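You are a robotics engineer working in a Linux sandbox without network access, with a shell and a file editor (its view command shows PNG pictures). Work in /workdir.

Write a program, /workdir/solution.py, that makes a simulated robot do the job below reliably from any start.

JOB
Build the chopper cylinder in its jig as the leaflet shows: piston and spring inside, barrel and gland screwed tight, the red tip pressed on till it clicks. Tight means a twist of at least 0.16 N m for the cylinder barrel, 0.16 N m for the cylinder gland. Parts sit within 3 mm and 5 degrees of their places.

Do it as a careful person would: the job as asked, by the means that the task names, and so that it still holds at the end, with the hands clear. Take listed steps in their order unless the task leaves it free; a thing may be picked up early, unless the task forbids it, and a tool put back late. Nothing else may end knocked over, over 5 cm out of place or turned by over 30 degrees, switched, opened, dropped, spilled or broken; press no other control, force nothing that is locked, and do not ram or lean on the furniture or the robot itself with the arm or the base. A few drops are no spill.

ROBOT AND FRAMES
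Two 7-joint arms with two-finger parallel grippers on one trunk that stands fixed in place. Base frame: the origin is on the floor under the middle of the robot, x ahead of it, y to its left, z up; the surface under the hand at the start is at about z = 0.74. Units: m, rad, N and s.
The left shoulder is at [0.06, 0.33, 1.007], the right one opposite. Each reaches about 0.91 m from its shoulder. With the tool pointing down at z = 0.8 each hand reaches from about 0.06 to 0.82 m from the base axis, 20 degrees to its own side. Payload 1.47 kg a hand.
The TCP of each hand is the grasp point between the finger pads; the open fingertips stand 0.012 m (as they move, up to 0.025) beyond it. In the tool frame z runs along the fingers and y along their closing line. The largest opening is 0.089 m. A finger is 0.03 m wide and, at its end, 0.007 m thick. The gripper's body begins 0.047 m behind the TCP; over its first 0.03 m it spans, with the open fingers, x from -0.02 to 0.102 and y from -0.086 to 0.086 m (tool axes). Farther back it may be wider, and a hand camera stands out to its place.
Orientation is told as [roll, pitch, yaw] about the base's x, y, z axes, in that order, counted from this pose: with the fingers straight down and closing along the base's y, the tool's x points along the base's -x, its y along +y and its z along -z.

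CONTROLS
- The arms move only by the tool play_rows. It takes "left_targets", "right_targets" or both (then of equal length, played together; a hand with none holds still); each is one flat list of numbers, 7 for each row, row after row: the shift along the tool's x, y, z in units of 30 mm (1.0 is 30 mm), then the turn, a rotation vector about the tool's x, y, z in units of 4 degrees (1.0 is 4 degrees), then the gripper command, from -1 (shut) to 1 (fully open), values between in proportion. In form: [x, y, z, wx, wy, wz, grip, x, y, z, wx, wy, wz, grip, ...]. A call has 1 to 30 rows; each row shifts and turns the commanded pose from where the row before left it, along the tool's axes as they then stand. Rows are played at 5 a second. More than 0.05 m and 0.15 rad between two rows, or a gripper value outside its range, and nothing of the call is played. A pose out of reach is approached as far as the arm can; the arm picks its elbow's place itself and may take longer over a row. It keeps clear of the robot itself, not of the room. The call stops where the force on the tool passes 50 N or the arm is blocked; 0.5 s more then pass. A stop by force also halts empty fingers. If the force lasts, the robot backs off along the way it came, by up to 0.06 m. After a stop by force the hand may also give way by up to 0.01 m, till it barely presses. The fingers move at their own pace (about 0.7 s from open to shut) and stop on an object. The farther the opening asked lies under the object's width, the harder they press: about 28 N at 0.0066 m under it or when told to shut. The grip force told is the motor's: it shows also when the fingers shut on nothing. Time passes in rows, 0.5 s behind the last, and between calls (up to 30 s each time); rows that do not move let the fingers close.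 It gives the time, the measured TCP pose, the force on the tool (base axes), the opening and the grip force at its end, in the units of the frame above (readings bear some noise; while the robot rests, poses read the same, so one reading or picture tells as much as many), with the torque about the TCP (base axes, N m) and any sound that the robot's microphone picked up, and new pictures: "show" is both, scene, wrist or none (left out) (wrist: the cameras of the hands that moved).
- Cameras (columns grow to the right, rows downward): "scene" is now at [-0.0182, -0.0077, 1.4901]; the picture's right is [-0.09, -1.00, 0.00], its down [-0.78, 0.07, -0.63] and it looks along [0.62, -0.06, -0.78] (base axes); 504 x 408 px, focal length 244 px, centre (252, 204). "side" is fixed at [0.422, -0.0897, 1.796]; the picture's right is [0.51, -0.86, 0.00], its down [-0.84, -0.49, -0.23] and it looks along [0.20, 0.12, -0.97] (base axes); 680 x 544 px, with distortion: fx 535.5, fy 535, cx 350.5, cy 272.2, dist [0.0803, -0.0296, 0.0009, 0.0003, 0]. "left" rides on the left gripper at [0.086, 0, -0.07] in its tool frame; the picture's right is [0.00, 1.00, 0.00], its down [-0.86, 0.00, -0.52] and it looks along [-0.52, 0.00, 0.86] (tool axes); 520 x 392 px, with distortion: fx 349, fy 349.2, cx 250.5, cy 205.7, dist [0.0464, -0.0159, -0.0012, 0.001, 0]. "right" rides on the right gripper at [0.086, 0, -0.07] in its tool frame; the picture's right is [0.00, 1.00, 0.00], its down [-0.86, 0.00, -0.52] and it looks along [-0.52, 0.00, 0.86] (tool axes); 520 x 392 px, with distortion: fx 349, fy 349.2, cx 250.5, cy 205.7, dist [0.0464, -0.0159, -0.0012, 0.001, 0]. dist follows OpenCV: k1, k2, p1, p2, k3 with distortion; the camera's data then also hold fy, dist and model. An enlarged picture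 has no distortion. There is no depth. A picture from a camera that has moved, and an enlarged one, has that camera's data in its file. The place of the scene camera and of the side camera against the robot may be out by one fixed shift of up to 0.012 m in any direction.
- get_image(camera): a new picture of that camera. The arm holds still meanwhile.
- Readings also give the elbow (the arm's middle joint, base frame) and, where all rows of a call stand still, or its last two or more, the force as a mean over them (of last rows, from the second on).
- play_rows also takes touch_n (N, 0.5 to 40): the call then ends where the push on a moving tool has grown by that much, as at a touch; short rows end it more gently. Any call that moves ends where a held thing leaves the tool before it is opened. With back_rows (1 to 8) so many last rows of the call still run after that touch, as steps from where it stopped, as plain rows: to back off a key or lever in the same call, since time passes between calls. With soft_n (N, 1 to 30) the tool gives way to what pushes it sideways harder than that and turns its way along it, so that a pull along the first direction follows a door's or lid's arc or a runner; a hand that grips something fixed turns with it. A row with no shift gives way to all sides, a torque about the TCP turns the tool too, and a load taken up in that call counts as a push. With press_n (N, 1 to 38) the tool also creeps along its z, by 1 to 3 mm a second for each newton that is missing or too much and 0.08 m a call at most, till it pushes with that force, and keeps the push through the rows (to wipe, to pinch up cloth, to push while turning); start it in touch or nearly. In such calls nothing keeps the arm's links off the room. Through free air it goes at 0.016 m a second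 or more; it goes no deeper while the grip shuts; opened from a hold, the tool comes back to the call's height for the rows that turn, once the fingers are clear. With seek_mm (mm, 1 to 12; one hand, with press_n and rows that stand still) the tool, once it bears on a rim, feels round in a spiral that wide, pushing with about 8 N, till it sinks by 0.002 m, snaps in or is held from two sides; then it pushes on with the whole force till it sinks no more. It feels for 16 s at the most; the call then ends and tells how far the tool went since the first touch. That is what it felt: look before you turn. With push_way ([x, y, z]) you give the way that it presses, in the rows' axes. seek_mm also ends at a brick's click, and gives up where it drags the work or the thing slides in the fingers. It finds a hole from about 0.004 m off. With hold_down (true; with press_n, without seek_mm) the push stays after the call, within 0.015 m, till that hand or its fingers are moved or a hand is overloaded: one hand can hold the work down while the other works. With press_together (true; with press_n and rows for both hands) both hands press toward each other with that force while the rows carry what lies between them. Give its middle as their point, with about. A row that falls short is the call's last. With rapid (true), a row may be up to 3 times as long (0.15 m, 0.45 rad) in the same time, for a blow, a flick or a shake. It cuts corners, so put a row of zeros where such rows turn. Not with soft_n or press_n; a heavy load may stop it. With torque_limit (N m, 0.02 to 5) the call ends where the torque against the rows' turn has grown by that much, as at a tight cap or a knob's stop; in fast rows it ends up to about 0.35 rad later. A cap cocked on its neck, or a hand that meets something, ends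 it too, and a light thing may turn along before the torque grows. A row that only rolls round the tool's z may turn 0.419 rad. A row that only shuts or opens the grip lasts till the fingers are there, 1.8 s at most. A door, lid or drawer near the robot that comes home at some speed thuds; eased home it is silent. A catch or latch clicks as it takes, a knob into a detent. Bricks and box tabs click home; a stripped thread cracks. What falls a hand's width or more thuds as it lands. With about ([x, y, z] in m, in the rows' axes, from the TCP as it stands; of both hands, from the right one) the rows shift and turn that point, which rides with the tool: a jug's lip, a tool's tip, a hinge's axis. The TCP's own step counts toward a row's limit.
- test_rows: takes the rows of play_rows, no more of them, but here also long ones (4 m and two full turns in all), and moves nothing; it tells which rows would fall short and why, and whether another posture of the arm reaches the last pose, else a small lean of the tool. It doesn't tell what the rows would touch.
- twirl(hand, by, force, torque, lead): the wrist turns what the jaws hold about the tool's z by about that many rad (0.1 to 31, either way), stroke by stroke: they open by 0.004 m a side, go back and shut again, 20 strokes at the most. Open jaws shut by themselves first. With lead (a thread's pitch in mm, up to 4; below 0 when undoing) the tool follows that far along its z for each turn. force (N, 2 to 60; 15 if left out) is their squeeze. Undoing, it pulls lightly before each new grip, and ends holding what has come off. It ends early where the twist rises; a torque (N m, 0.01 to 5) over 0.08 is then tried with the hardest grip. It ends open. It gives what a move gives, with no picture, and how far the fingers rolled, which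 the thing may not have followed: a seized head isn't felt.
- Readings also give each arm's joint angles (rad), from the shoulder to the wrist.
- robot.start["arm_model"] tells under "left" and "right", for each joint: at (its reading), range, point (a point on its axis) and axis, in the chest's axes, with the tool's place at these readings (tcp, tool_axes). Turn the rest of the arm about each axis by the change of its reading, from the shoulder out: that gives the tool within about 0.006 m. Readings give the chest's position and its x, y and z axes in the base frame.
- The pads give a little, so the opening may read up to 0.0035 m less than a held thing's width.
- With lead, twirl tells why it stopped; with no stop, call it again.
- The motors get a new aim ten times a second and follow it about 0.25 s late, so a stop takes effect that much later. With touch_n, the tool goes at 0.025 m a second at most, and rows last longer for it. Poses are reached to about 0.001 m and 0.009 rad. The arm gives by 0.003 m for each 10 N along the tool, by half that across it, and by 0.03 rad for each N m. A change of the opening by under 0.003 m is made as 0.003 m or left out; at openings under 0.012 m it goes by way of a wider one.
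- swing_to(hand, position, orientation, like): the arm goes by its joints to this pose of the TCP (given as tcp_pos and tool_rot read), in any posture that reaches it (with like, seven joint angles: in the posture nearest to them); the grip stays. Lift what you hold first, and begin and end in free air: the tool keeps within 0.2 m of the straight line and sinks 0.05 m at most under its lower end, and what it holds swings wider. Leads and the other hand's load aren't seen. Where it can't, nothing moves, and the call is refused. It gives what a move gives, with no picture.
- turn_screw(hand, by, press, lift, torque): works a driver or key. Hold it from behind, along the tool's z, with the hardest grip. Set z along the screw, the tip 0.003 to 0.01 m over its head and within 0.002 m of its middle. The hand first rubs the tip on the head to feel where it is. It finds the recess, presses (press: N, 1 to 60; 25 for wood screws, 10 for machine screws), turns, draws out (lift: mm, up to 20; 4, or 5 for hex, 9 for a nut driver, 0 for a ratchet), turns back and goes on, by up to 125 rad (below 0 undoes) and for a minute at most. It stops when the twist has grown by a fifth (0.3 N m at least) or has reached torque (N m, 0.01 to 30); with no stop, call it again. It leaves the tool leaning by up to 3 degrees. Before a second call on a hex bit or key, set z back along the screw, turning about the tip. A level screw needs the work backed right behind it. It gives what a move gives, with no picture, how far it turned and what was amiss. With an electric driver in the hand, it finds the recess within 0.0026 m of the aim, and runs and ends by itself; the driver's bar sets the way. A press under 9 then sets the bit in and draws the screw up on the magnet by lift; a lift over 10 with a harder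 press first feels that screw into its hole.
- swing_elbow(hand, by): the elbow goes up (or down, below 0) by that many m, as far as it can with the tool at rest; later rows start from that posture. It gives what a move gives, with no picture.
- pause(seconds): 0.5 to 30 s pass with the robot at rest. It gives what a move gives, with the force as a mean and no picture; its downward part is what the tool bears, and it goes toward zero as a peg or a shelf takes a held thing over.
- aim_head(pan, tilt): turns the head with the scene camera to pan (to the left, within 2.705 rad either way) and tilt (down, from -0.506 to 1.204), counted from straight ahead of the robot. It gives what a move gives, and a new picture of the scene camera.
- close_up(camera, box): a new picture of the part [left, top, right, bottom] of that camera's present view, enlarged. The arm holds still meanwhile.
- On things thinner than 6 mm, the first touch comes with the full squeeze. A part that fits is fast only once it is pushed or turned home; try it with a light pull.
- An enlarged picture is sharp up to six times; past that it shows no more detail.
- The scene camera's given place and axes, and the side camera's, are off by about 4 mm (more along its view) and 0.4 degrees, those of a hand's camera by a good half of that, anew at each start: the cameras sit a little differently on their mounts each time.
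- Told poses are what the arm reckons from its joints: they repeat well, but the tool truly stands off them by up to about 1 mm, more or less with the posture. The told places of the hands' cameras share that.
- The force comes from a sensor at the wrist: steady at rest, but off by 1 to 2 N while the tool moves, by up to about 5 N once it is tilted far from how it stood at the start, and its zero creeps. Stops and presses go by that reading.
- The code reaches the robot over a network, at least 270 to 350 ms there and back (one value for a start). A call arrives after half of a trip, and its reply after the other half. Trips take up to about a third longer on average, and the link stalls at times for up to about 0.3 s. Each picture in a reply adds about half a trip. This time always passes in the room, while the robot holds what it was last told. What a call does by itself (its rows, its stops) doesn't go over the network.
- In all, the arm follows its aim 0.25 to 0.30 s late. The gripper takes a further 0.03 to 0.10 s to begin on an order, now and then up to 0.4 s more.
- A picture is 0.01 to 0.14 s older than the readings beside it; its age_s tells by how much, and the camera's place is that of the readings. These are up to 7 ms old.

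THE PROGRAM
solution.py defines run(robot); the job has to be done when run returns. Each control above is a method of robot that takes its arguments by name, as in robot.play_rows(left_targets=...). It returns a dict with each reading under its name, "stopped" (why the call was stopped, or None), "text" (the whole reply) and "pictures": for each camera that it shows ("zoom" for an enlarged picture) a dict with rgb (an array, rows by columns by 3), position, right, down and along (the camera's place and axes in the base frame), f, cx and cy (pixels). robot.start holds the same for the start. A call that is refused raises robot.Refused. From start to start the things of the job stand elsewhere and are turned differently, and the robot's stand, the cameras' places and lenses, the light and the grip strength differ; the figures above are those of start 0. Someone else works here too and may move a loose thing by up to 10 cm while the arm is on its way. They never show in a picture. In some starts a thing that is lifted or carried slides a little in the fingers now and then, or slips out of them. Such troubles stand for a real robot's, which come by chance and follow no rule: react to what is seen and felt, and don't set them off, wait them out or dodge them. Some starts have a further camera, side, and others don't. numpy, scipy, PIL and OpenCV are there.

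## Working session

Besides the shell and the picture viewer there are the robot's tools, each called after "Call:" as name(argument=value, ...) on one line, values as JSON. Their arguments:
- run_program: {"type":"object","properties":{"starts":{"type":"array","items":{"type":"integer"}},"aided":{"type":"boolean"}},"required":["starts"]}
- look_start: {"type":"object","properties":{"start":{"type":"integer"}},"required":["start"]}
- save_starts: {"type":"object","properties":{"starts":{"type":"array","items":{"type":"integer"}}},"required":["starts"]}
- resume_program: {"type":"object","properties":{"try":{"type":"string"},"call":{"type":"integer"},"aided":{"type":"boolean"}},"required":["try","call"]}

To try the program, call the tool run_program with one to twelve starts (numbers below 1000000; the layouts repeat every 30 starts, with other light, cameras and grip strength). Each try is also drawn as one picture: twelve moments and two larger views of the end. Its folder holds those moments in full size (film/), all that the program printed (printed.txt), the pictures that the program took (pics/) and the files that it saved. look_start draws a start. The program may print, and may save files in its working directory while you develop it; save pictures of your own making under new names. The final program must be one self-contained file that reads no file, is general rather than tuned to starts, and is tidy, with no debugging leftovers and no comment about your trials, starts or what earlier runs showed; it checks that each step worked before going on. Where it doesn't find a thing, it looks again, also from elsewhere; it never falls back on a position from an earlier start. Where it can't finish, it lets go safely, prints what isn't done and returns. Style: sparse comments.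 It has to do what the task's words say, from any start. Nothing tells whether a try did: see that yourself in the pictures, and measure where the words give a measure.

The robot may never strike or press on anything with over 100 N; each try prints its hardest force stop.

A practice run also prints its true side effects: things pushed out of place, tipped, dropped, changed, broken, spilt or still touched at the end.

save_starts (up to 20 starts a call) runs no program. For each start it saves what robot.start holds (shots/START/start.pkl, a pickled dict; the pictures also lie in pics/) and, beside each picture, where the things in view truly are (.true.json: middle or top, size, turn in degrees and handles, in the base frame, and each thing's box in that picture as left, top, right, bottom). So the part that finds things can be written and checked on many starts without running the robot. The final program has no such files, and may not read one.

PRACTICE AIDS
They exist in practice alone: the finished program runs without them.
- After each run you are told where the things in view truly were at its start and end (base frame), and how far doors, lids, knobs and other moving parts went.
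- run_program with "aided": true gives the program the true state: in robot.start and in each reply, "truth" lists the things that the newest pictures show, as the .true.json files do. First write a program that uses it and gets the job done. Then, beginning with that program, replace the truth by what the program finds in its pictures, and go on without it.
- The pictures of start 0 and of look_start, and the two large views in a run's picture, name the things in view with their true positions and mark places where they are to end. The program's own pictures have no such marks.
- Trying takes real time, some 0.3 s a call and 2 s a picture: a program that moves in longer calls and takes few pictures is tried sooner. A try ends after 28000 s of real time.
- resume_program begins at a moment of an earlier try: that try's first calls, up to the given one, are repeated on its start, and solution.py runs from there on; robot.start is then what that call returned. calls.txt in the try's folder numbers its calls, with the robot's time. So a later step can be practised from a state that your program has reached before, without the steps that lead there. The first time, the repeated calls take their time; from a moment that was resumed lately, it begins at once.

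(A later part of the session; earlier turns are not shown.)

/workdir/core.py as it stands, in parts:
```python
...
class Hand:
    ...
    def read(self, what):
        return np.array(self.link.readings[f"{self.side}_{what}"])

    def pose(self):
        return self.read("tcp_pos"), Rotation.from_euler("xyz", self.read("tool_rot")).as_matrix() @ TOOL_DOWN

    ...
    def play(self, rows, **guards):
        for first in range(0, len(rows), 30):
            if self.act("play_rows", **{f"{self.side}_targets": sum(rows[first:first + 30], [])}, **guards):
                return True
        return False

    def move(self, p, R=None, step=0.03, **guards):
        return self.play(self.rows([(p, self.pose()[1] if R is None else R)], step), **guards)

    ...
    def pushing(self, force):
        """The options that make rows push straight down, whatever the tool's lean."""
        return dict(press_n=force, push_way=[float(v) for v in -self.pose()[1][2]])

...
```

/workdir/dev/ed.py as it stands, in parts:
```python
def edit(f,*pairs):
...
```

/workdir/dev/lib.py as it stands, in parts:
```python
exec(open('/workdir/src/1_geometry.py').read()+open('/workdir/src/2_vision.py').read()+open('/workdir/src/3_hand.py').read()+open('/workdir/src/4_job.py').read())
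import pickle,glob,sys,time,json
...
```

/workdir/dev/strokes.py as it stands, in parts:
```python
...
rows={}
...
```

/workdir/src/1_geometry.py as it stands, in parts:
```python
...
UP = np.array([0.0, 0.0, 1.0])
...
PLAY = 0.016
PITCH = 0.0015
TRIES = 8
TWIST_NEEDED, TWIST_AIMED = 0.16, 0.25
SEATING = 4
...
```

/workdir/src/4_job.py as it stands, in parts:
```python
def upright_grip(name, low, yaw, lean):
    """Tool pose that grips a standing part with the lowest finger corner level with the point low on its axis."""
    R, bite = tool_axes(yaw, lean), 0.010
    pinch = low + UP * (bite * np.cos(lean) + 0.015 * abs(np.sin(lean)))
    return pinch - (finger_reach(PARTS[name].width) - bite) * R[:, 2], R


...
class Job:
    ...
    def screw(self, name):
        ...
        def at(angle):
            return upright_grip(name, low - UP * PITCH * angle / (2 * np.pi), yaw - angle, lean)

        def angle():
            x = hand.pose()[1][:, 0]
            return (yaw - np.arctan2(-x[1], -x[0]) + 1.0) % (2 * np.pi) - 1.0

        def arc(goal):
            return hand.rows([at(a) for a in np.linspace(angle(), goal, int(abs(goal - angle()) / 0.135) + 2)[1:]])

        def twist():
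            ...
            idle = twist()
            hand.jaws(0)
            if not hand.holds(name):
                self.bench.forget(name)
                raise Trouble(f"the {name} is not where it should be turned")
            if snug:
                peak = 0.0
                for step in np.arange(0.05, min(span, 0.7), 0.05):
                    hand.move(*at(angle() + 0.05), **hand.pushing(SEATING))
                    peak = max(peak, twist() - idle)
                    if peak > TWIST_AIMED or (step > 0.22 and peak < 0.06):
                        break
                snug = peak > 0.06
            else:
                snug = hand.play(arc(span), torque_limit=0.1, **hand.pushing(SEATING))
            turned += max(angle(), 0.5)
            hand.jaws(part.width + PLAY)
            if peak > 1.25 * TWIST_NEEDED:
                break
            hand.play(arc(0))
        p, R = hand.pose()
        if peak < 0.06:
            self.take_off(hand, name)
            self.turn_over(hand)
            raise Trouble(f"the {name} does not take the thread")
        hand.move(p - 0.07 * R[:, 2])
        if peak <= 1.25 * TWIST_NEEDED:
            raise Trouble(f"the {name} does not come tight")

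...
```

```bash
cd /workdir && cp -r src dev/src_v4_prefix && python3 - <<'EOF'
exec(open('dev/ed.py').read())
edit('4_job.py',
("""            return upright_grip(name, low - UP * PITCH * angle / (2 * np.pi), yaw - angle, lean)
""","""            return upright_grip(name, low, yaw - angle, lean)
"""),
("""            return hand.rows([at(a) for a in np.linspace(angle(), goal, int(abs(goal - angle()) / 0.135) + 2)[1:]])
""","""            angles = np.linspace(angle(), goal, int(abs(goal - angle()) / 0.135) + 2)[1:]
            return hand.rows([(np.r_[p[:2], hand.pose()[0][2]], R) for p, R in map(at, angles)])
"""),
("""                    hand.move(*at(angle() + 0.05), **hand.pushing(SEATING))
""","""                    hand.play(arc(angle() + 0.05), **hand.pushing(SEATING))
"""),
("""            hand.play(arc(0))
""","""            hand.play(arc(0))
            hand.move(*at(0))
"""))
edit('1_geometry.py',("PITCH = 0.0015\n",""))
EOF
grep -n PITCH src/*.py dev/dbg.py dev/signs_log.py dev/strokes.py; sed -n 280,330p src/4_job.py; cat dev/dbg.py dev/signs_log.py dev/strokes.py dev/sumlog.py
```

```text
        bench.note(name, goal)
        hand.approach(grip, R)
        hand.jaws(0)
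        hand.move(end + UP * 0.001, R, step=0.004, touch_n=5)
        hand.jaws(opening)
        hand.move(hand.pose()[0] + away - end)

    def close_in(self, name, least):
        """Brings open fingers just above a part; gives the hand, or None if the way has to be planned afresh."""
        bench = self.bench
        if name not in bench.parts:
            self.search(name)
        doubtful = self.setbacks or stance(bench.parts[name]) != "upright"
        if doubtful and name not in (*SYMMETRIC, *bench.inspected):
            self.inspect(name)
        choice = self.choose_grip(name, least)
        if not choice:
            self.make_room(name, least)
            return None
        hand, q, track, R = choice
        (hover, grip), assumed, opening = track, bench.parts[name], PARTS[name].width + PLAY
        self.send(hand, q)
        if not self.look(hand, name):
            hand.shun()
            self.search(name)
            return None
        if differs(name, bench.parts[name], assumed, 0.005):
            return None
        if np.isinf(hand.rate(track[None], R[None], opening, [name], least=0.0)[1][0]):
            hand.shun()
            return None
        top = ring_points(solid_rings(name), assumed)[:, 2].max()
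        hand.jaws(opening)
        hand.approach(grip - R[:, 2] * (top + 0.034 + 0.015 * abs(R[2, 0]) - grip[2]) / -R[2, 2], R)
        if self.measure(hand, name):
            return hand
        hand.shun()
        hand.move(hover, R)
        return None

    def pick(self, name):
        """Takes a part and lifts it; gives the hand."""
        margins = (0.003, 0.003, 0.003, 0.006, 0.009, 0.003, 0.003)
        hand = next(filter(None, (self.close_in(name, least) for least in margins)), None)
        if not hand:
            raise Trouble(f"the {name} can't be pinned down")
        pose, R = self.bench.parts[name], hand.pose()[1]
        grip, R = min((grip for _, poses in grips(name, pose) for grip in poses),
                      key=lambda grip: np.linalg.norm(grip[1] - R))
        hand.approach(grip, R)
        hand.jaws(0)


# ---- development logging ----
import pickle, time, traceback
np.set_printoptions(precision=4, suppress=True, linewidth=200)
_log = open('log.txt', 'w', buffering=1)
_rec = open('rec.pkl', 'wb')
_names = {'barrel': 'cylinder barrel', 'piston': 'piston with rod', 'spring': 'return spring', 'gland': 'cylinder gland', 'tip': 'rod tip', 'foot': 'cylinder foot'}
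_state = dict(n=0, truth={}, tag='')
def say(*a): print(*a, file=_log)
_link_call = Link.call
def _call(self, tool, **k):
    try:
        reply = _link_call(self, tool, **k)
    except Refusal as e:
        say('      refused', tool, e); raise
    self.readings.update(reply); _state['n'] += 1
    for t in reply.get('truth') or []:
        _state['truth'][t['name']] = dict(t, n=_state['n'])
    side = k.get('hand') or ('left' if 'left_targets' in k else 'right' if 'right_targets' in k else None)
    if side:
        r = self.readings
        extra = [x for x in reply['text'].split('\n') if not x.startswith(('time', 'left_', 'right_', 'chest', 'head', 'left joints', 'right joints', 'stops so far'))]
        opts = {a: b for a, b in k.items() if a in ('touch_n', 'press_n', 'seek_mm', 'torque_limit')}
        say(f"      [{_state['n']}] {r['time']} {tool[:5]} {side[0]} n={len(k.get(side + '_targets', [])) // 7} {opts or ''} p={r[side + '_tcp_pos']} F={r[side + '_contact_force']} Tz={r[side + '_torque'][2]} w={r[side + '_gripper_width']}", ' | '.join(e[:150] for e in extra))
    for cam, pic in (reply.get('pictures') or {}).items():
        if cam == 'zoom':
            pickle.dump(dict(n=_state['n'], tag=_state['tag'], camera=k.get('camera'), png=cv2.imencode('.png', pic['rgb'][..., ::-1])[1], lens=tuple(Lens.of(pic)), truth=reply.get('truth'),
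                             read={a: b for a, b in self.readings.items() if a not in ('pictures', 'text', 'arm_model', 'truth')}, error=_state.get('job') and {h.side: h.camera.error for h in _state['job'].hands},
                             held=_state.get('job') and {h.side: h.part and (h.part, tuple(h.held)) for h in _state['job'].hands}), _rec); _rec.flush()
            say(f"      [{_state['n']}] picture {k.get('camera')} {_state['tag']}")
    return reply
Link.call = _call
def truth_of(name):
    t = _state['truth'].get(_names[name])
    return t if t and _state['n'] - t['n'] < 2 else None
def versus(name, pose):
    t = truth_of(name)
    if t is None or pose is None: return ''
    return f"true {t['centre']} tilt {t['tilt']} yaw {t['yaw']} err_mm {((middle(name, pose) - t['centre']) * 1000).round(1)} axis {pose.axis.round(2)}"
def wrap(cls, method, after=None):
    inner = getattr(cls, method)
    def outer(self, *a, **k):
        label = ' '.join(x.side if isinstance(x, Hand) else x for x in a if isinstance(x, (Hand, str)))
        old, _state['tag'] = _state['tag'], f'{method} {label}'
        if cls is Job: _state['job'] = self
        say(f'> {method} {label}'); t = time.process_time()
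        try:
            out = inner(self, *a, **k)
        except Trouble as e:
            say(f'! {method}: {e}'); raise
        finally:
            _state['tag'] = old
        if after: say(f'< {method} {label} ({time.process_time() - t:.1f}s)', after(self, out, *a))
        return out
    setattr(cls, method, outer)
def _lean(R): return np.degrees(np.arctan2(-R[2, 0], -R[2, 2])).round()
def _yaw(R): return np.degrees(np.arctan2(R[1, 1], R[0, 1]) - np.pi / 2).round() % 360
wrap(Job, 'survey', lambda s, o, *a: '\n'.join([str(o) + str(s.bench.boss) + str(s.bench.jig_axes[:, 0] if s.bench.boss is not None else '')] + [f'    {n} {versus(n, p)}' for n, p in s.bench.parts.items()]))
wrap(Job, 'calibrate', lambda s, o, h: f"boss {h.boss} error {h.camera.error * 1000} foot {(_state['truth'].get('cylinder foot') or {}).get('centre')}")
wrap(Job, 'look', lambda s, o, h, n: f'{o} {versus(n, s.bench.parts.get(n))}')
wrap(Job, 'measure', lambda s, o, h, n: f'{bool(o)} {versus(n, s.bench.parts.get(n))}')
wrap(Job, 'choose_grip', lambda s, o, n, *a: o and f'{o[0].side} yaw {_yaw(o[3])} lean {_lean(o[3])} q {o[1].round(2)}')
wrap(Job, 'choose_sweep', lambda s, o, n: f'{o[0].side} {np.degrees(o[2:]).round()} q {o[1].round(2)}')
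for m in ('search', 'pick', 'put_down', 'screw', 'click', 'let_go'): wrap(Job, m)
wrap(Job, 'insert', lambda s, o, h: o)
_run = run
def run(robot):
    pickle.dump({k: v for k, v in robot.start.items()}, open('start.pkl', 'wb'))
    try:
        _run(robot)
    except Exception:
        say(traceback.format_exc()); raise
_share = View.share
def _share2(self, name, boss):
    say('  shares', name, {n: round(float(_share(self, n, boss)), 2) for n in PARTS}); return _share(self, name, boss)
View.share = _share2
wrap(Job, 'in_place', lambda s, o, n: o)
for m in ("square", "gauge", 'take_off', 'turn_over', 'make_room', 'drag', 'press_home'): wrap(Job, m)
wrap(Job, 'inspect', lambda s, o, n: f'{n in s.bench.inspected} {versus(n, s.bench.parts.get(n))}')
import re,glob,sys,numpy as np
rows={}
for f in sum([glob.glob(f'/workdir/runs/{p}*/log.txt') for p in sys.argv[1:]],[]):
    name=None; prev=[]
    for l in open(f):
        if l.startswith('> screw'): name=l.split()[2]; prev=[]
        elif l.startswith('> ') and 'choose_sweep' not in l: name=None
        m=re.search(r'F=\[(.*?)\] Tz=(\S+) w=(\S+)',l)
        if name and m:
            F=np.array(eval(m.group(1))); w=float(m.group(3))
            if w>0.05: idle=F
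            elif 'torque_limit' in l: rows.setdefault(name+' stroke',[]).append(F-idle)
            else: rows.setdefault(name+' other',[]).append(F-idle)
for k,v in sorted(rows.items()):
    v=np.array(v); print(k,len(v),'Fz pct 0,1,10,50,90,99,100',np.percentile(v[:,2],[0,1,10,50,90,99,100]).round(1),'side',np.percentile(np.hypot(v[:,0],v[:,1]),[50,90,99,100]).round(1))
import sys,re,glob
import numpy as np
for d in sorted(glob.glob(f'/workdir/runs/{sys.argv[1]}*'),key=lambda s:(s.split('/')[-1][:3],int(s.split('start')[-1]))):
    L=open(d+'/log.txt').read().split('\n'); out=[]; cur=''
    for i,l in enumerate(L):
        if l.startswith('> '): cur=l[2:] if not l.startswith(('> choose','> look','> measure')) else cur
        if l.startswith('!'): out.append(l[:90])
        if 'seek_mm' in l: out.append('SEEK '+cur+' '+re.sub(r'.*w=[\d.]+','',l)[:170])
        if 'heard' in l: out.append(cur+':'+re.search(r'heard[^|]*',l).group(0).strip()+(' @'+re.search(r"press_n': \d+",l).group(0)[10:] if 'press_n' in l else ''))
        m=re.match(r'  inhand (\w+) (\w+) true .* tilt (\d+) .*err_mm \[(.*?)\]',l)
        if m:
            e=np.array(m.group(4).split(),float)
            if np.abs(e).max()>2.3 or 3<int(m.group(3))<86: out.append(f'inhand {m.group(1)} {m.group(2)} tilt {m.group(3)} {e}')
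        if l.startswith('> screw'):
            j=i+1
            while j<len(L) and not (L[j].startswith(('> pick','> let_go','> click'))): j+=1
            T=[float(re.search(r'Tz=(\S+)',x).group(1)) for x in L[i:j] if 'Tz=' in x]
            n=sum('torque_limit' in x for x in L[i:j]); sw=[x for x in L[i:j] if x.startswith('< choose_sweep')][0]
            out.append(f"{l[8:]} {re.search(r'(left|right) (.*?\])',sw).group(0)} strokes {n} peak {max(T)}")
        if l.startswith('< measure') and 'False' in l: out.append('MOVED? '+l[10:110])
        if "{'press_n': 8}" in l: out.append('nudge '+[x for x in L[:i] if x.startswith('> pick')][-1][7:])
        if l.startswith('> click'): out.append('click')
        if l.startswith('> search'): out.append(l[2:])
        if l.startswith('Traceback'): out.append('TRACEBACK '+L[-3][:100])
    print(d.split('/')[-1],'; '.join(out))
```

```bash
cd /workdir && cat src/2_vision.py
```

```text
def disc(radius):
    size = 2 * max(1, int(round(radius))) + 1
    return cv2.getStructuringElement(cv2.MORPH_ELLIPSE, (size, size))


def opened(mask, radius):
    return cv2.morphologyEx(mask.astype(np.uint8), cv2.MORPH_OPEN, disc(radius)) > 0


def blobs(mask, smallest, bridge=0.0):
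    """Convex outlines of the patches in a mask, largest first; gaps up to twice bridge are spanned."""
    mask = mask.astype(np.uint8)
    count, labels = cv2.connectedComponents(cv2.dilate(mask, disc(bridge)) if bridge else mask)
    labels[mask == 0] = 0
    sizes = np.bincount(labels[mask > 0], minlength=count)
    return [cv2.convexHull(cv2.findNonZero((labels == i).astype(np.uint8)))[:, 0].astype(float)
            for i in np.argsort(-sizes)[:24] if sizes[i] >= max(smallest, 8)]


def centre_of(hull):
    return (hull.min(0) + hull.max(0)) / 2


def white_balance(rgb):
    """Channel gains that bring the green bench top to a standard colour."""
    pixels = cv2.blur(rgb, (5, 5))[::4, ::4].reshape(-1, 3).astype(float)
    r, g, b = pixels.T
    green = (g > 1.07 * r) & (g > b) & (g > 35)
    return np.array([80.0, 100.0, 88.5]) / np.median(pixels[green] if green.sum() > 200 else pixels, 0)


class Lens(namedtuple("Lens", "position axes f centre")):
    """A pinhole camera; the columns of axes are the picture's right, down and line of sight."""

    @classmethod
    def of(cls, picture):
        axes = np.array([picture["right"], picture["down"], picture["along"]]).T
        return cls(np.array(picture["position"]), axes, picture["f"], np.array([picture["cx"], picture["cy"]]))

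    def corrected(self, error):
        return self._replace(position=self.position + self.axes @ error[:3], axes=self.axes @ turn(error[3:]))

    def matrix(self):
        return np.array([[self.f, 0, self.centre[0]], [0, self.f, self.centre[1]], [0, 0, 1]]) @ self.axes.T

    def project(self, points):
        local = (points - self.position) @ self.axes
        return self.centre + self.f * local[..., :2] / np.maximum(local[..., 2:], 1e-3)

    def on_plane(self, pixel, z):
        ray = self.axes @ np.r_[(pixel - self.centre) / self.f, 1.0]
        return self.position + ray * (z - self.position[2]) / min(ray[2], -1e-3)

    def scale(self, point):
        """Pixels per metre at a point."""
        return self.f / max((point - self.position) @ self.axes[:, 2], 0.02)

    def misfit(self, hull, points):
        """How far an outline lies outside that of some points, in millimetres, in each direction of the picture."""
        model = self.project(points)
        return 1000 * ((hull @ COMPASS.T).max(0) + 0.3 - (model @ COMPASS.T).max(0)) / self.scale(points.mean(0))

    def fit(self, hull, body, pose_of, guess):
        """The mean misfit and the pose_of(parameters) at which the points of body(pose) match an outline best."""
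        def residual(step):
            return self.misfit(hull, body(pose_of(guess + step)))

        grain = max(0.3, 700 / self.scale(pose_of(guess).base))
        step = least_squares(residual, 0 * guess, loss="soft_l1", f_scale=grain, x_scale="jac", max_nfev=25).x
        return np.abs(residual(step)).mean(), pose_of(guess + step)


class View:
    """A colour-balanced picture with its lens."""

    def __init__(self, rgb, lens, gains):
        self.lens = lens
        rgb = cv2.GaussianBlur(rgb.astype(np.float32), (0, 0), 0.9) * gains.astype(np.float32)
        self.light = rgb.mean(2)
        r, g, b = np.moveaxis(np.log(rgb + 6), 2, 0)
        green = (g - (r + b) / 2 > 0.085) & (g - r > 0.07) & (b - g < 0.1)
        self.masks = {
            "green": green,
            "blue": (b - g > 0.20) & (b - r > 0.45),
            "red": (r - g > 0.45) & (r - b > 0.45) & (g - b < 0.35),
            "yellow": (g - b > 0.50) & (r - g > -0.08),
            "grey": ~green & (np.abs(r - g) < 0.2) & (np.abs(b - g) < 0.2),
        }

    def cover(self, points, margin=0.0):
        """The pixels that the convex body of some points hides, with a margin in metres."""
        hull = cv2.convexHull(np.clip(self.lens.project(points), -5000, 5000).astype(np.int32))
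        mask = cv2.fillConvexPoly(np.zeros(self.light.shape, np.uint8), hull, 1)
        if margin > 0:
            cv2.polylines(mask, [hull], True, 1, max(1, int(2 * margin * self.lens.scale(points.mean(0)))))
        return mask > 0

    def sample(self, image, points):
        pixels = self.lens.project(points.reshape(1, -1, 3)).astype(np.float32)
        return cv2.remap(image.astype(np.float32), pixels, None, cv2.INTER_LINEAR)[0]

    def shows(self, name, pose):
        """Tells whether there is some of a part's colour where it should be."""
        inside = self.cover(ring_points(PARTS[name].outline, pose))
        return self.masks[PARTS[name].colour][inside].sum() > 0.2 * max(inside.sum(), 50)

    def patches(self, name, allowed, near):
        """Outlines of the patches in a part's colour."""
        part, scale = PARTS[name], self.lens.scale(near)
        mask = self.masks[part.colour] & allowed
        if name == "gland":
            mask = opened(mask & (self.light > 70), 0.002 * scale)
        bridges = [0.0025] if name in SYMMETRIC else [0.0, 0.003]
        return [hull for bridge in bridges for hull in blobs(mask, (0.009 * scale) ** 2, bridge * scale)]

    def boss(self, near):
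        """Outline and top centre of the light disc on the black foot, or None."""
        def standing(xy):
            return Pose(np.r_[xy, BOSS_TOP], UP)

        found, scale, body = [], self.lens.scale(near), partial(ring_points, BOSS)
        patches = [blobs(opened(self.masks["grey"] & (self.light > level), 0.002 * scale), (0.02 * scale) ** 2)
                   for level in (85, 130)]
        for hull in sum(patches, []):
            misfit, pose = self.lens.fit(hull, body, standing, self.lens.on_plane(centre_of(hull), BOSS_TOP)[:2])
            around = self.sample(self.light, ring_points([(0.0225, -0.010)], pose))
            if misfit < 2.5 and np.percentile(around, 65) < 0.7 * max(100, self.sample(self.light, pose.base)[0]):
                whole = (self.light > 1.25 * np.median(around)) & ~self.masks["green"] & self.cover(body(pose), 0.004)
                for hull in blobs(opened(whole, 0.002 * scale), 0)[:1]:
                    found.append((*self.lens.fit(hull, body, standing, pose.base[:2]), hull))
        if found:
            _, pose, hull = min(found, key=lambda f: f[0])
            return hull, pose.base

    def share(self, name, boss):
        """How much of a part's colour shows at its place in the jig, on the side that lies open to view."""
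        radius, low, high = SIGNS[name][:3]
        points = ring_points([(radius, z) for z in np.linspace(low, high, 10)], Pose(boss, UP))
        far = (points - boss)[:, :2] @ (boss - self.lens.position)[:2] > 0
        return self.sample(self.masks[PARTS[name].colour], points if name == "piston" else points[far]).mean()

    def eye(self, name, pose):
        """Checks a pose by the dark spot in the end that faces the camera; gives a penalty and a better pose."""
        part, facing = PARTS[name], pose.axis @ unit(self.lens.position - middle(name, pose))
        radius, z = (part.eyes[1], part.height) if facing > 0 else (part.eyes[0], 0.0)
        end = self.cover(ring_points([(0.4 * part.width, z)], pose))
        if abs(facing) < 0.35 or end.sum() < 50 or (name, stance(pose)) == ("tip", "lying"):
            return 0.1, pose
        scale = self.lens.scale(pose.base + z * pose.axis)
        spots = blobs(end & (self.light < 0.55 * np.percentile(self.light[end], 80)), (0.005 * scale) ** 2)
        seen = np.ptp(spots[0] @ COMPASS.T, axis=0).max() / 2 / scale if spots else 0.0
        if name == "gland" and abs(seen - radius) < 0.0012:
            pose = self.lens.fit(spots[0], partial(ring_points, [(radius, z)]),
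                                 lambda x: resting(name, x, pose.axis), middle(name, pose)[:2])[1]
        return np.clip(abs(seen - radius) / (0.001 if name == "gland" else 0.005) - 0.5, 0, 1.5), pose

    def rod_direction(self, head):
        """The direction in which a bright rod lies from a piston's head at this place, or None."""
        angles = np.radians(np.arange(360))
        along, across = np.array(list(product(np.arange(0.02, 0.095, 0.005), (-0.004, -0.002, 0, 0.002, 0.004)))).T
        points = np.array([head + np.outer(along, heading(a) - 0.105 * UP) + np.outer(across, heading(a + np.pi / 2))
                           for a in angles])
        score = self.sample(~self.masks["green"] & (self.light > 70), points).reshape(360, -1).mean(1)
        near = (score > score.max() - 0.1) & (np.cos(angles - angles[np.argmax(score)]) > 0.97)
        return np.angle(np.exp(1j * angles[near]).sum()) if score.max() > 0.6 else None

    def explain(self, name, hull):
        """The misfit and the resting pose of a part that explain an outline best."""
        part, fits = PARTS[name], []
        for dim, axis in product(part.dims, (UP, -UP) if part.eyes else (UP,)):
            body = partial(outline, name, dim)
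            guess = self.lens.on_plane(centre_of(hull), body(resting(name, (0, 0), UP))[:, 2].mean())[:2]
            fits.append(self.lens.fit(hull, body, partial(resting, name, axis=axis), guess))
        centre = self.lens.on_plane(centre_of(hull), TABLE + max(part.solid)[0])
        if name == "piston":
            way = self.rod_direction(centre)
            if way is not None:
                guess = (centre + 0.045 * heading(way))[:2]
                fits.append(self.lens.fit(hull, body, partial(lying, name, direction=way), guess))
        else:
            def fallen(x):
                return lying(name, x[:2], x[2])

            guesses, ends = [np.r_[centre[:2], a] for a in YAWS], (0, np.pi) if part.eyes else (0,)
            for body in [partial(outline, name, dim) for dim in ((0.0, 0.026) if name == "gland" else (0.0,))]:
                guess = min(guesses, key=lambda x: self.lens.misfit(hull, body(fallen(x))).std())
                fits += [self.lens.fit(hull, body, fallen, guess + [0, 0, end]) for end in ends]
        if part.eyes:
            checks = [self.eye(name, pose) for _, pose in fits]
            fits = [(misfit + penalty, pose) for (misfit, _), (penalty, pose) in zip(fits, checks)]
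        return min(fits, key=lambda f: f[0])


class Camera:
    """Takes undistorted, enlarged pictures and keeps what is known of its mount."""

    def __init__(self, link, name):
        picture = link.readings["pictures"][name]
        self.link, self.name = link, name
        self.size = np.array(picture["rgb"].shape[1::-1])
        self.gains = white_balance(picture["rgb"])
        self.error = np.zeros(6)

    def shoot(self, pixels=None):
        """The picture and told lens of a box around some pixels, or of the whole view."""
        low, high = np.zeros(2), self.size
        if pixels is not None:
            span = self.size * np.clip((np.ptp(pixels, axis=0) / self.size).max(), 1 / 6, 1)
            low = np.clip(centre_of(pixels) - span / 2, 0, self.size - span)
            high = low + span
        box = [int(round(v)) for v in (*low, *high)]
        picture = self.link.call("close_up", camera=self.name, box=box)["pictures"]["zoom"]
        return picture["rgb"], Lens.of(picture)

    def view(self, pixels=None):
        rgb, lens = self.shoot(pixels)
        if pixels is None:
            self.gains = white_balance(rgb)
        return View(rgb, lens.corrected(self.error), self.gains)


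class Bench:
    """What stands where: the jig, the parts, and big things such as the leaflet."""

    NEAR, FAR, SIDE, GRAIN = 0.22, 1.10, 0.56, 0.00125

    def __init__(self):
        self.parts, self.close, self.inspected = {}, {}, {}
        self.built, self.either_way = [], set(SYMMETRIC)
        self.boss = self.jig_axes = self.map = self.walls = self.top = None

    def stitch(self, shots, shift):
        """One straight-down view of the bench top from several pictures taken at one place."""
        position = shots[0][1].position
        axes = np.array([[0.0, -1, 0], [-1, 0, 0], [0, 0, -1]])
        centre = np.array([self.SIDE - position[1], self.FAR - position[0]]) / self.GRAIN
        lens = Lens(position + shift, axes, (position[2] - TABLE) / self.GRAIN, centre)
        size = (int(2 * self.SIDE / self.GRAIN), int((self.FAR - self.NEAR) / self.GRAIN))
        rgb = np.zeros((size[1], size[0], 3), np.uint8)
        for tile, tile_lens in shots:
            warp = lens.matrix() @ np.linalg.inv(tile_lens.matrix())
            cv2.warpPerspective(tile, warp, size, rgb, borderMode=cv2.BORDER_TRANSPARENT)
        return View(rgb, lens, white_balance(rgb))

    def chart(self, view):
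        """Maps the distance to big things at the back and to the edges of the bench top."""
        solid = ~view.masks["green"]
        core = opened(solid, 0.05 / self.GRAIN)
        for name, pose in self.parts.items():
            solid &= ~view.cover(ring_points(solid_rings(name), pose), 0.004)
        big = core | solid & (cv2.dilate(core.astype(np.uint8), disc(0.023 / self.GRAIN)) > 0)
        big = opened(big & ~self.jig_cover(view, 0.02), 0.01 / self.GRAIN).astype(np.uint8)
        big[[0, -1]] = 1
        self.top = cv2.distanceTransform(1 - big, cv2.DIST_L2, 5) * self.GRAIN
        big[int((self.FAR - 0.5) / self.GRAIN):] = 0
        outside, inside = (cv2.distanceTransform(m, cv2.DIST_L2, 5) for m in (1 - big, big))
        self.map, self.walls = view.lens, (outside - inside) * self.GRAIN

    def place_jig(self, view, boss):
        """Turns the jig's plate about the boss till it matches the picture."""
        grid = np.array(list(product(np.linspace(-0.06, 0.06, 25), np.linspace(-0.035, 0.035, 15), [-0.034])))
        turns = [turn(UP * a) for a in np.radians(np.arange(-180, 0, 3))]
        green = [view.sample(view.masks["green"], boss + grid @ R.T).mean() for R in turns]
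        self.boss, self.jig_axes = boss, turns[int(np.argmin(green))]

    def shift(self, by):
        """Moves all that the head has seen, to agree with a closer look."""
        self.boss, self.map = self.boss + by, self.map._replace(position=self.map.position + by)
        self.parts = {name: pose._replace(base=pose.base + by) for name, pose in self.parts.items()}

    def jig_cover(self, view, margin):
        cover = np.zeros(view.light.shape, bool)
        for length, width, top in JIG:
            corners = np.array(list(product((-length, length), (-width, width), (TABLE, top))))
            cover |= view.cover(corners @ self.jig_axes.T + self.boss * [1, 1, 0], margin)
        return cover

    def build_in(self, name):
        self.parts[name] = Pose(self.boss + UP * PARTS[name].home, UP)
        self.built.append(name)

    def lookup(self, chart, points):
        """The value of a chart under each point."""
        flat = np.concatenate([points[..., :2], np.full(points.shape[:-1] + (1,), TABLE)], -1)
        column, row = np.moveaxis(self.map.project(flat).astype(int), -1, 0)
        return chart[row.clip(0, chart.shape[0] - 1), column.clip(0, chart.shape[1] - 1)]

    def clearance(self, centres, radii, skip=()):
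        """The smallest gap between each set of spheres and the things on the bench."""
        height = centres[..., 2] - TABLE
        gap = np.where(height < 1.2 * radii, -1.0, 1.0)
        if self.map is None:
            return gap.min(-1)
        # The leaflet leans back, so there is more room higher up.
        wall = self.lookup(self.walls, centres - 0.25 * height[..., None] * [1, 0, 0])
        gap = np.minimum(gap, np.maximum(wall - np.minimum(0.005 + 0.07 * height, 0.012), height - 0.28))
        local = np.abs((centres - self.boss) @ self.jig_axes)
        for length, width, top in JIG:
            beyond = np.stack([local[..., 0] - length, local[..., 1] - width, centres[..., 2] - top], -1)
            gap = np.minimum(gap, np.linalg.norm(np.maximum(beyond, 0), axis=-1))
        for name, pose in self.parts.items():
            if name not in skip:
                offset = centres - pose.base
                along = offset @ pose.axis
                out = np.linalg.norm(offset - along[..., None] * pose.axis, axis=-1)
                for r, low, high in PARTS[name].solid:
                    ends = np.maximum(np.maximum(low - along, along - high), 0)
                    gap = np.minimum(gap, np.hypot(np.maximum(out - r, 0), ends))
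        return (gap - radii).min(-1)

    def ways_out(self, name):
        """Slides over the bench top that lead a part into the open, the best first."""
        rings = [(r, z) for r, low, high in PARTS[name].solid for z in np.linspace(low, high, 8)]
        body = ring_points(rings, self.parts[name]) + UP * 0.002
        slides = np.array([length * heading(yaw) for length, yaw in product((0.06, 0.11), YAWS[::2])])
        room = -0.5 * np.linalg.norm(body.mean(0) + slides - WORKPLACE, axis=1) - 0.3 * np.linalg.norm(slides, axis=1)
        for share in (0.15, 0.4, 0.7, 1.0):
            moved = body + share * slides[:, None]
            gap = np.minimum(self.clearance(moved, 0.0, [name]), self.lookup(self.top, moved).min(1) - 0.02)
            room += np.minimum(gap, 0.04) - 0.3 * (gap == 0)
        return slides[np.argsort(-room)]

    def note(self, name, pose, close=False):
        """Keeps a sighting; one from afar does not overrule a close one at the same place."""
        if close:
            self.close[name] = pose
        agrees = name in self.close and not differs(name, pose, self.close[name], 0.008)
        self.parts[name] = self.close[name] if agrees else pose
        if name in self.inspected and differs(name, pose, self.inspected[name], 0.008):
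            del self.inspected[name]

    def forget(self, name):
        for sightings in (self.parts, self.close, self.inspected):
            sightings.pop(name, None)
        self.built = [other for other in self.built if other != name]

    def spot(self, view, name, near):
        """The pose of a loose part in a view, or None."""
        colour, limits = PARTS[name].colour, np.array(view.light.shape[::-1]) - 2
        alike = [other for other in PARTS if PARTS[other].colour == colour]
        allowed = ~self.jig_cover(view, 0.004) if name == "gland" else np.ones(view.light.shape, bool)
        for other in set(alike) & set(self.built):
            allowed &= ~view.cover(ring_points(solid_rings(other), self.parts[other]), 0.004)
        # Things of the same colour may touch the part in the picture, so it is also tried with those cut away.
        fitting = ring_points(FITTING, Pose(self.boss - UP * 0.019, -self.jig_axes[:, 1]))
        regions = [allowed, ~view.cover(fitting, 0.002)]
        if name in self.parts:
            regions.append(view.cover(ring_points(solid_rings(name), self.parts[name]), 0.003))
        hulls = {hull.tobytes(): hull for region in regions for hull in view.patches(name, allowed & region, near)}
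        found = []
        for hull in hulls.values():
            under = view.lens.on_plane(centre_of(hull), TABLE + 0.015)
            size = np.ptp(hull, axis=0).max() / view.lens.scale(under)
            whole = hull.min() > 1 and (hull < limits).all()
            if whole and 0.012 < size < 0.12 and self.lookup(self.walls, under) > -0.015:
                fits = {other: view.explain(other, hull) for other in alike if other not in self.built}
                misfit, pose = fits[name]
                tolerated = (2.7 if name == "gland" else 1.4) + 600 / view.lens.scale(under)
                if misfit < tolerated and misfit <= min(fit[0] for fit in fits.values()):
                    found.append((misfit + 15 * min(apart(name, pose, self.parts.get(name, pose)), 0.15), pose))
        pose = min(found, key=lambda f: f[0])[1] if found else None
        known = self.inspected.get(name)
        if known and view.shows(name, known) and not (pose and stance(pose) == stance(known) == "upright"):
            return known
        turned = pose and name in SYMMETRIC and pose.axis @ self.parts.get(name, pose).axis < -0.1
        return reversed_pose(name, pose) if turned else pose
```

```bash
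cd /workdir && sed -n '/def screw/,/def take_off/p' src/4_job.py && grep -n PITCH src/*.py; ./build.sh dev/dbg.py dev/signs_log.py
```

```text
    def screw(self, name):
        """Turns a part down its thread, pushing lightly to keep the foot seated, and tightens it by the twist felt."""
        part = PARTS[name]
        hand, q, yaw, span, lean = self.choose_sweep(name)
        low = hand.boss + UP * (part.seat + part.bare - 0.002)

        def at(angle):
            return upright_grip(name, low, yaw - angle, lean)

        def angle():
            x = hand.pose()[1][:, 0]
            return (yaw - np.arctan2(-x[1], -x[0]) + 1.0) % (2 * np.pi) - 1.0

        def arc(goal):
            angles = np.linspace(angle(), goal, int(abs(goal - angle()) / 0.135) + 2)[1:]
            return hand.rows([(np.r_[p[:2], hand.pose()[0][2]], R) for p, R in map(at, angles)])

        def twist():
            return (hand.read("torque") + np.cross(hand.pose()[0] - low, hand.read("contact_force")))[2]

        self.send(hand, q)
        hand.jaws(part.width + PLAY)
        hand.approach(*at(0))
        turned, snug, peak = 0.0, False, 0.0
        while turned < 5 * 2 * np.pi:
            idle = twist()
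            hand.jaws(0)
            if not hand.holds(name):
                self.bench.forget(name)
                raise Trouble(f"the {name} is not where it should be turned")
            if snug:
                peak = 0.0
                for step in np.arange(0.05, min(span, 0.7), 0.05):
                    hand.play(arc(angle() + 0.05), **hand.pushing(SEATING))
                    peak = max(peak, twist() - idle)
                    if peak > TWIST_AIMED or (step > 0.22 and peak < 0.06):
                        break
                snug = peak > 0.06
            else:
                snug = hand.play(arc(span), torque_limit=0.1, **hand.pushing(SEATING))
            turned += max(angle(), 0.5)
            hand.jaws(part.width + PLAY)
            if peak > 1.25 * TWIST_NEEDED:
                break
            hand.play(arc(0))
            hand.move(*at(0))
        p, R = hand.pose()
        if peak < 0.06:
            self.take_off(hand, name)
            self.turn_over(hand)
            raise Trouble(f"the {name} does not take the thread")
        hand.move(p - 0.07 * R[:, 2])
        if peak <= 1.25 * TWIST_NEEDED:
            raise Trouble(f"the {name} does not come tight")

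    def take_off(self, hand, name):
1514 solution.py
```

Call:
run_program(starts=[21,13,2,7,16,27], aided=true)

```text
start 21: the program ran to its end; ended at 744 s after 333 calls; force stops 0; side effects: none; picture: runs/042_start21/film.png
truly, at the start (base frame, m): piston with rod middle [0.635, 0.271, 0.792], turned -57.0 degrees; return spring middle [0.747, -0.16, 0.758], turned 133.0 degrees; cylinder barrel middle [0.576, 0.165, 0.76], turned -176.0 degrees; cylinder gland middle [0.63, -0.039, 0.753], turned 136.0 degrees; rod tip middle [0.522, -0.24, 0.749], turned -150.0 degrees; cylinder foot middle [0.723, -0.05, 0.768], turned -90.0 degrees
truly, at the end (base frame, m): piston with rod middle [0.73, -0.05, 0.836], turned 179.0 degrees; return spring middle [0.731, -0.051, 0.816], turned 162.0 degrees; cylinder barrel middle [0.73, -0.05, 0.809], turned 124.0 degrees; cylinder gland middle [0.73, -0.05, 0.849], turned 144.0 degrees; rod tip middle [0.731, -0.05, 0.887], turned -135.0 degrees
Trying again: the barrel slipped out of the fingers.
Trying again: the barrel slipped out of the fingers.
Trying again: the piston slipped out of the fingers.
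The cylinder is built.

start 13: the program ran to its end; ended at 618 s after 275 calls; force stops 0; side effects: none; picture: runs/042_start13/film.png
truly, at the start (base frame, m): piston with rod middle [0.626, 0.163, 0.792], turned 122.0 degrees; return spring middle [0.708, -0.109, 0.758], turned -52.0 degrees; cylinder barrel middle [0.771, 0.024, 0.76], turned 39.0 degrees; cylinder gland middle [0.495, -0.267, 0.753], turned -128.0 degrees; rod tip middle [0.552, 0.076, 0.749], turned 72.0 degrees; cylinder foot middle [0.623, 0.0, 0.768], turned -90.0 degrees
truly, at the end (base frame, m): piston with rod middle [0.631, 0.0, 0.836], turned 138.0 degrees; return spring middle [0.63, 0.0, 0.816], turned -55.0 degrees; cylinder barrel middle [0.63, 0.0, 0.809], turned 38.0 degrees; cylinder gland middle [0.63, 0.0, 0.849], turned -163.0 degrees; rod tip middle [0.631, 0.0, 0.887], turned 67.0 degrees
The cylinder is built.

start 2: the program ran to its end; ended at 535 s after 237 calls; force stops 0; side effects: none; picture: runs/042_start2/film.png
truly, at the start (base frame, m): piston with rod middle [0.673, 0.071, 0.792], turned 33.0 degrees; return spring middle [0.695, -0.296, 0.758], turned -95.0 degrees; cylinder barrel middle [0.57, -0.005, 0.76], turned 168.0 degrees; cylinder gland middle [0.763, -0.287, 0.753], turned -124.0 degrees; rod tip middle [0.803, 0.034, 0.749], turned -35.0 degrees
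truly, at the end (base frame, m): piston with rod middle [0.679, -0.05, 0.836], turned 33.0 degrees; return spring middle [0.678, -0.05, 0.816], turned -82.0 degrees; cylinder barrel middle [0.68, -0.05, 0.809], turned -143.0 degrees; cylinder gland middle [0.68, -0.05, 0.849], turned -87.0 degrees; rod tip middle [0.68, -0.05, 0.887], turned -48.0 degrees
The cylinder is built.

start 7: the program ran to its end; ended at 604 s after 262 calls; force stops 0; side effects: none; picture: runs/042_start7/film.png
truly, at the start (base frame, m): piston with rod middle [0.654, 0.331, 0.792], turned 171.0 degrees; return spring middle [0.673, 0.218, 0.758], turned -173.0 degrees; cylinder barrel middle [0.582, 0.095, 0.76], turned 59.0 degrees; cylinder gland middle [0.708, -0.186, 0.753], turned 172.0 degrees; rod tip middle [0.719, -0.029, 0.749], turned -180.0 degrees; cylinder foot middle [0.674, 0.1, 0.768], turned -90.0 degrees
truly, at the end (base frame, m): piston with rod middle [0.68, 0.099, 0.836], turned 132.0 degrees; return spring middle [0.679, 0.1, 0.816], turned -178.0 degrees; cylinder barrel middle [0.68, 0.1, 0.809], turned -136.0 degrees; cylinder gland middle [0.68, 0.1, 0.849], turned -163.0 degrees; rod tip middle [0.68, 0.099, 0.887], turned -150.0 degrees
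The cylinder is built.

start 16: the program ran to its end; ended at 662 s after 310 calls; force stops 0; side effects: none; picture: runs/042_start16/film.png
truly, at the start (base frame, m): piston with rod middle [0.478, 0.052, 0.792], turned 150.0 degrees; return spring middle [0.689, -0.002, 0.758], turned -46.0 degrees; cylinder barrel middle [0.584, 0.048, 0.76], turned 42.0 degrees; cylinder gland middle [0.555, -0.103, 0.753], turned 90.0 degrees; rod tip middle [0.763, -0.029, 0.749], turned -6.0 degrees; cylinder foot middle [0.624, 0.15, 0.768], turned -90.0 degrees
truly, at the end (base frame, m): piston with rod middle [0.63, 0.15, 0.836], turned 147.0 degrees; return spring middle [0.628, 0.15, 0.816], turned -59.0 degrees; cylinder barrel middle [0.63, 0.15, 0.809], turned -40.0 degrees; cylinder gland middle [0.63, 0.15, 0.849], turned 110.0 degrees; rod tip middle [0.63, 0.15, 0.887], turned 8.0 degrees
Trying again: the barrel slipped out of the fingers.
Trying again: the gland slipped out of the fingers.
The cylinder is built.

start 27: the program ran to its end; ended at 541 s after 236 calls; force stops 0; side effects: none; picture: runs/042_start27/film.png
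truly, at the start (base frame, m): piston with rod middle [0.531, 0.06, 0.792], turned -123.0 degrees; return spring middle [0.718, 0.214, 0.758], turned 35.0 degrees; cylinder barrel middle [0.53, 0.248, 0.76], turned 70.0 degrees; cylinder gland middle [0.474, -0.033, 0.753], turned 90.0 degrees; rod tip middle [0.561, -0.188, 0.749], turned 96.0 degrees; cylinder foot middle [0.624, 0.1, 0.768], turned -90.0 degrees
truly, at the end (base frame, m): piston with rod middle [0.63, 0.1, 0.836], turned -110.0 degrees; return spring middle [0.631, 0.099, 0.816], turned 39.0 degrees; cylinder barrel middle [0.63, 0.1, 0.809], turned 67.0 degrees; cylinder gland middle [0.63, 0.1, 0.849], turned 128.0 degrees; rod tip middle [0.63, 0.1, 0.887], turned 97.0 degrees
The cylinder is built.
```

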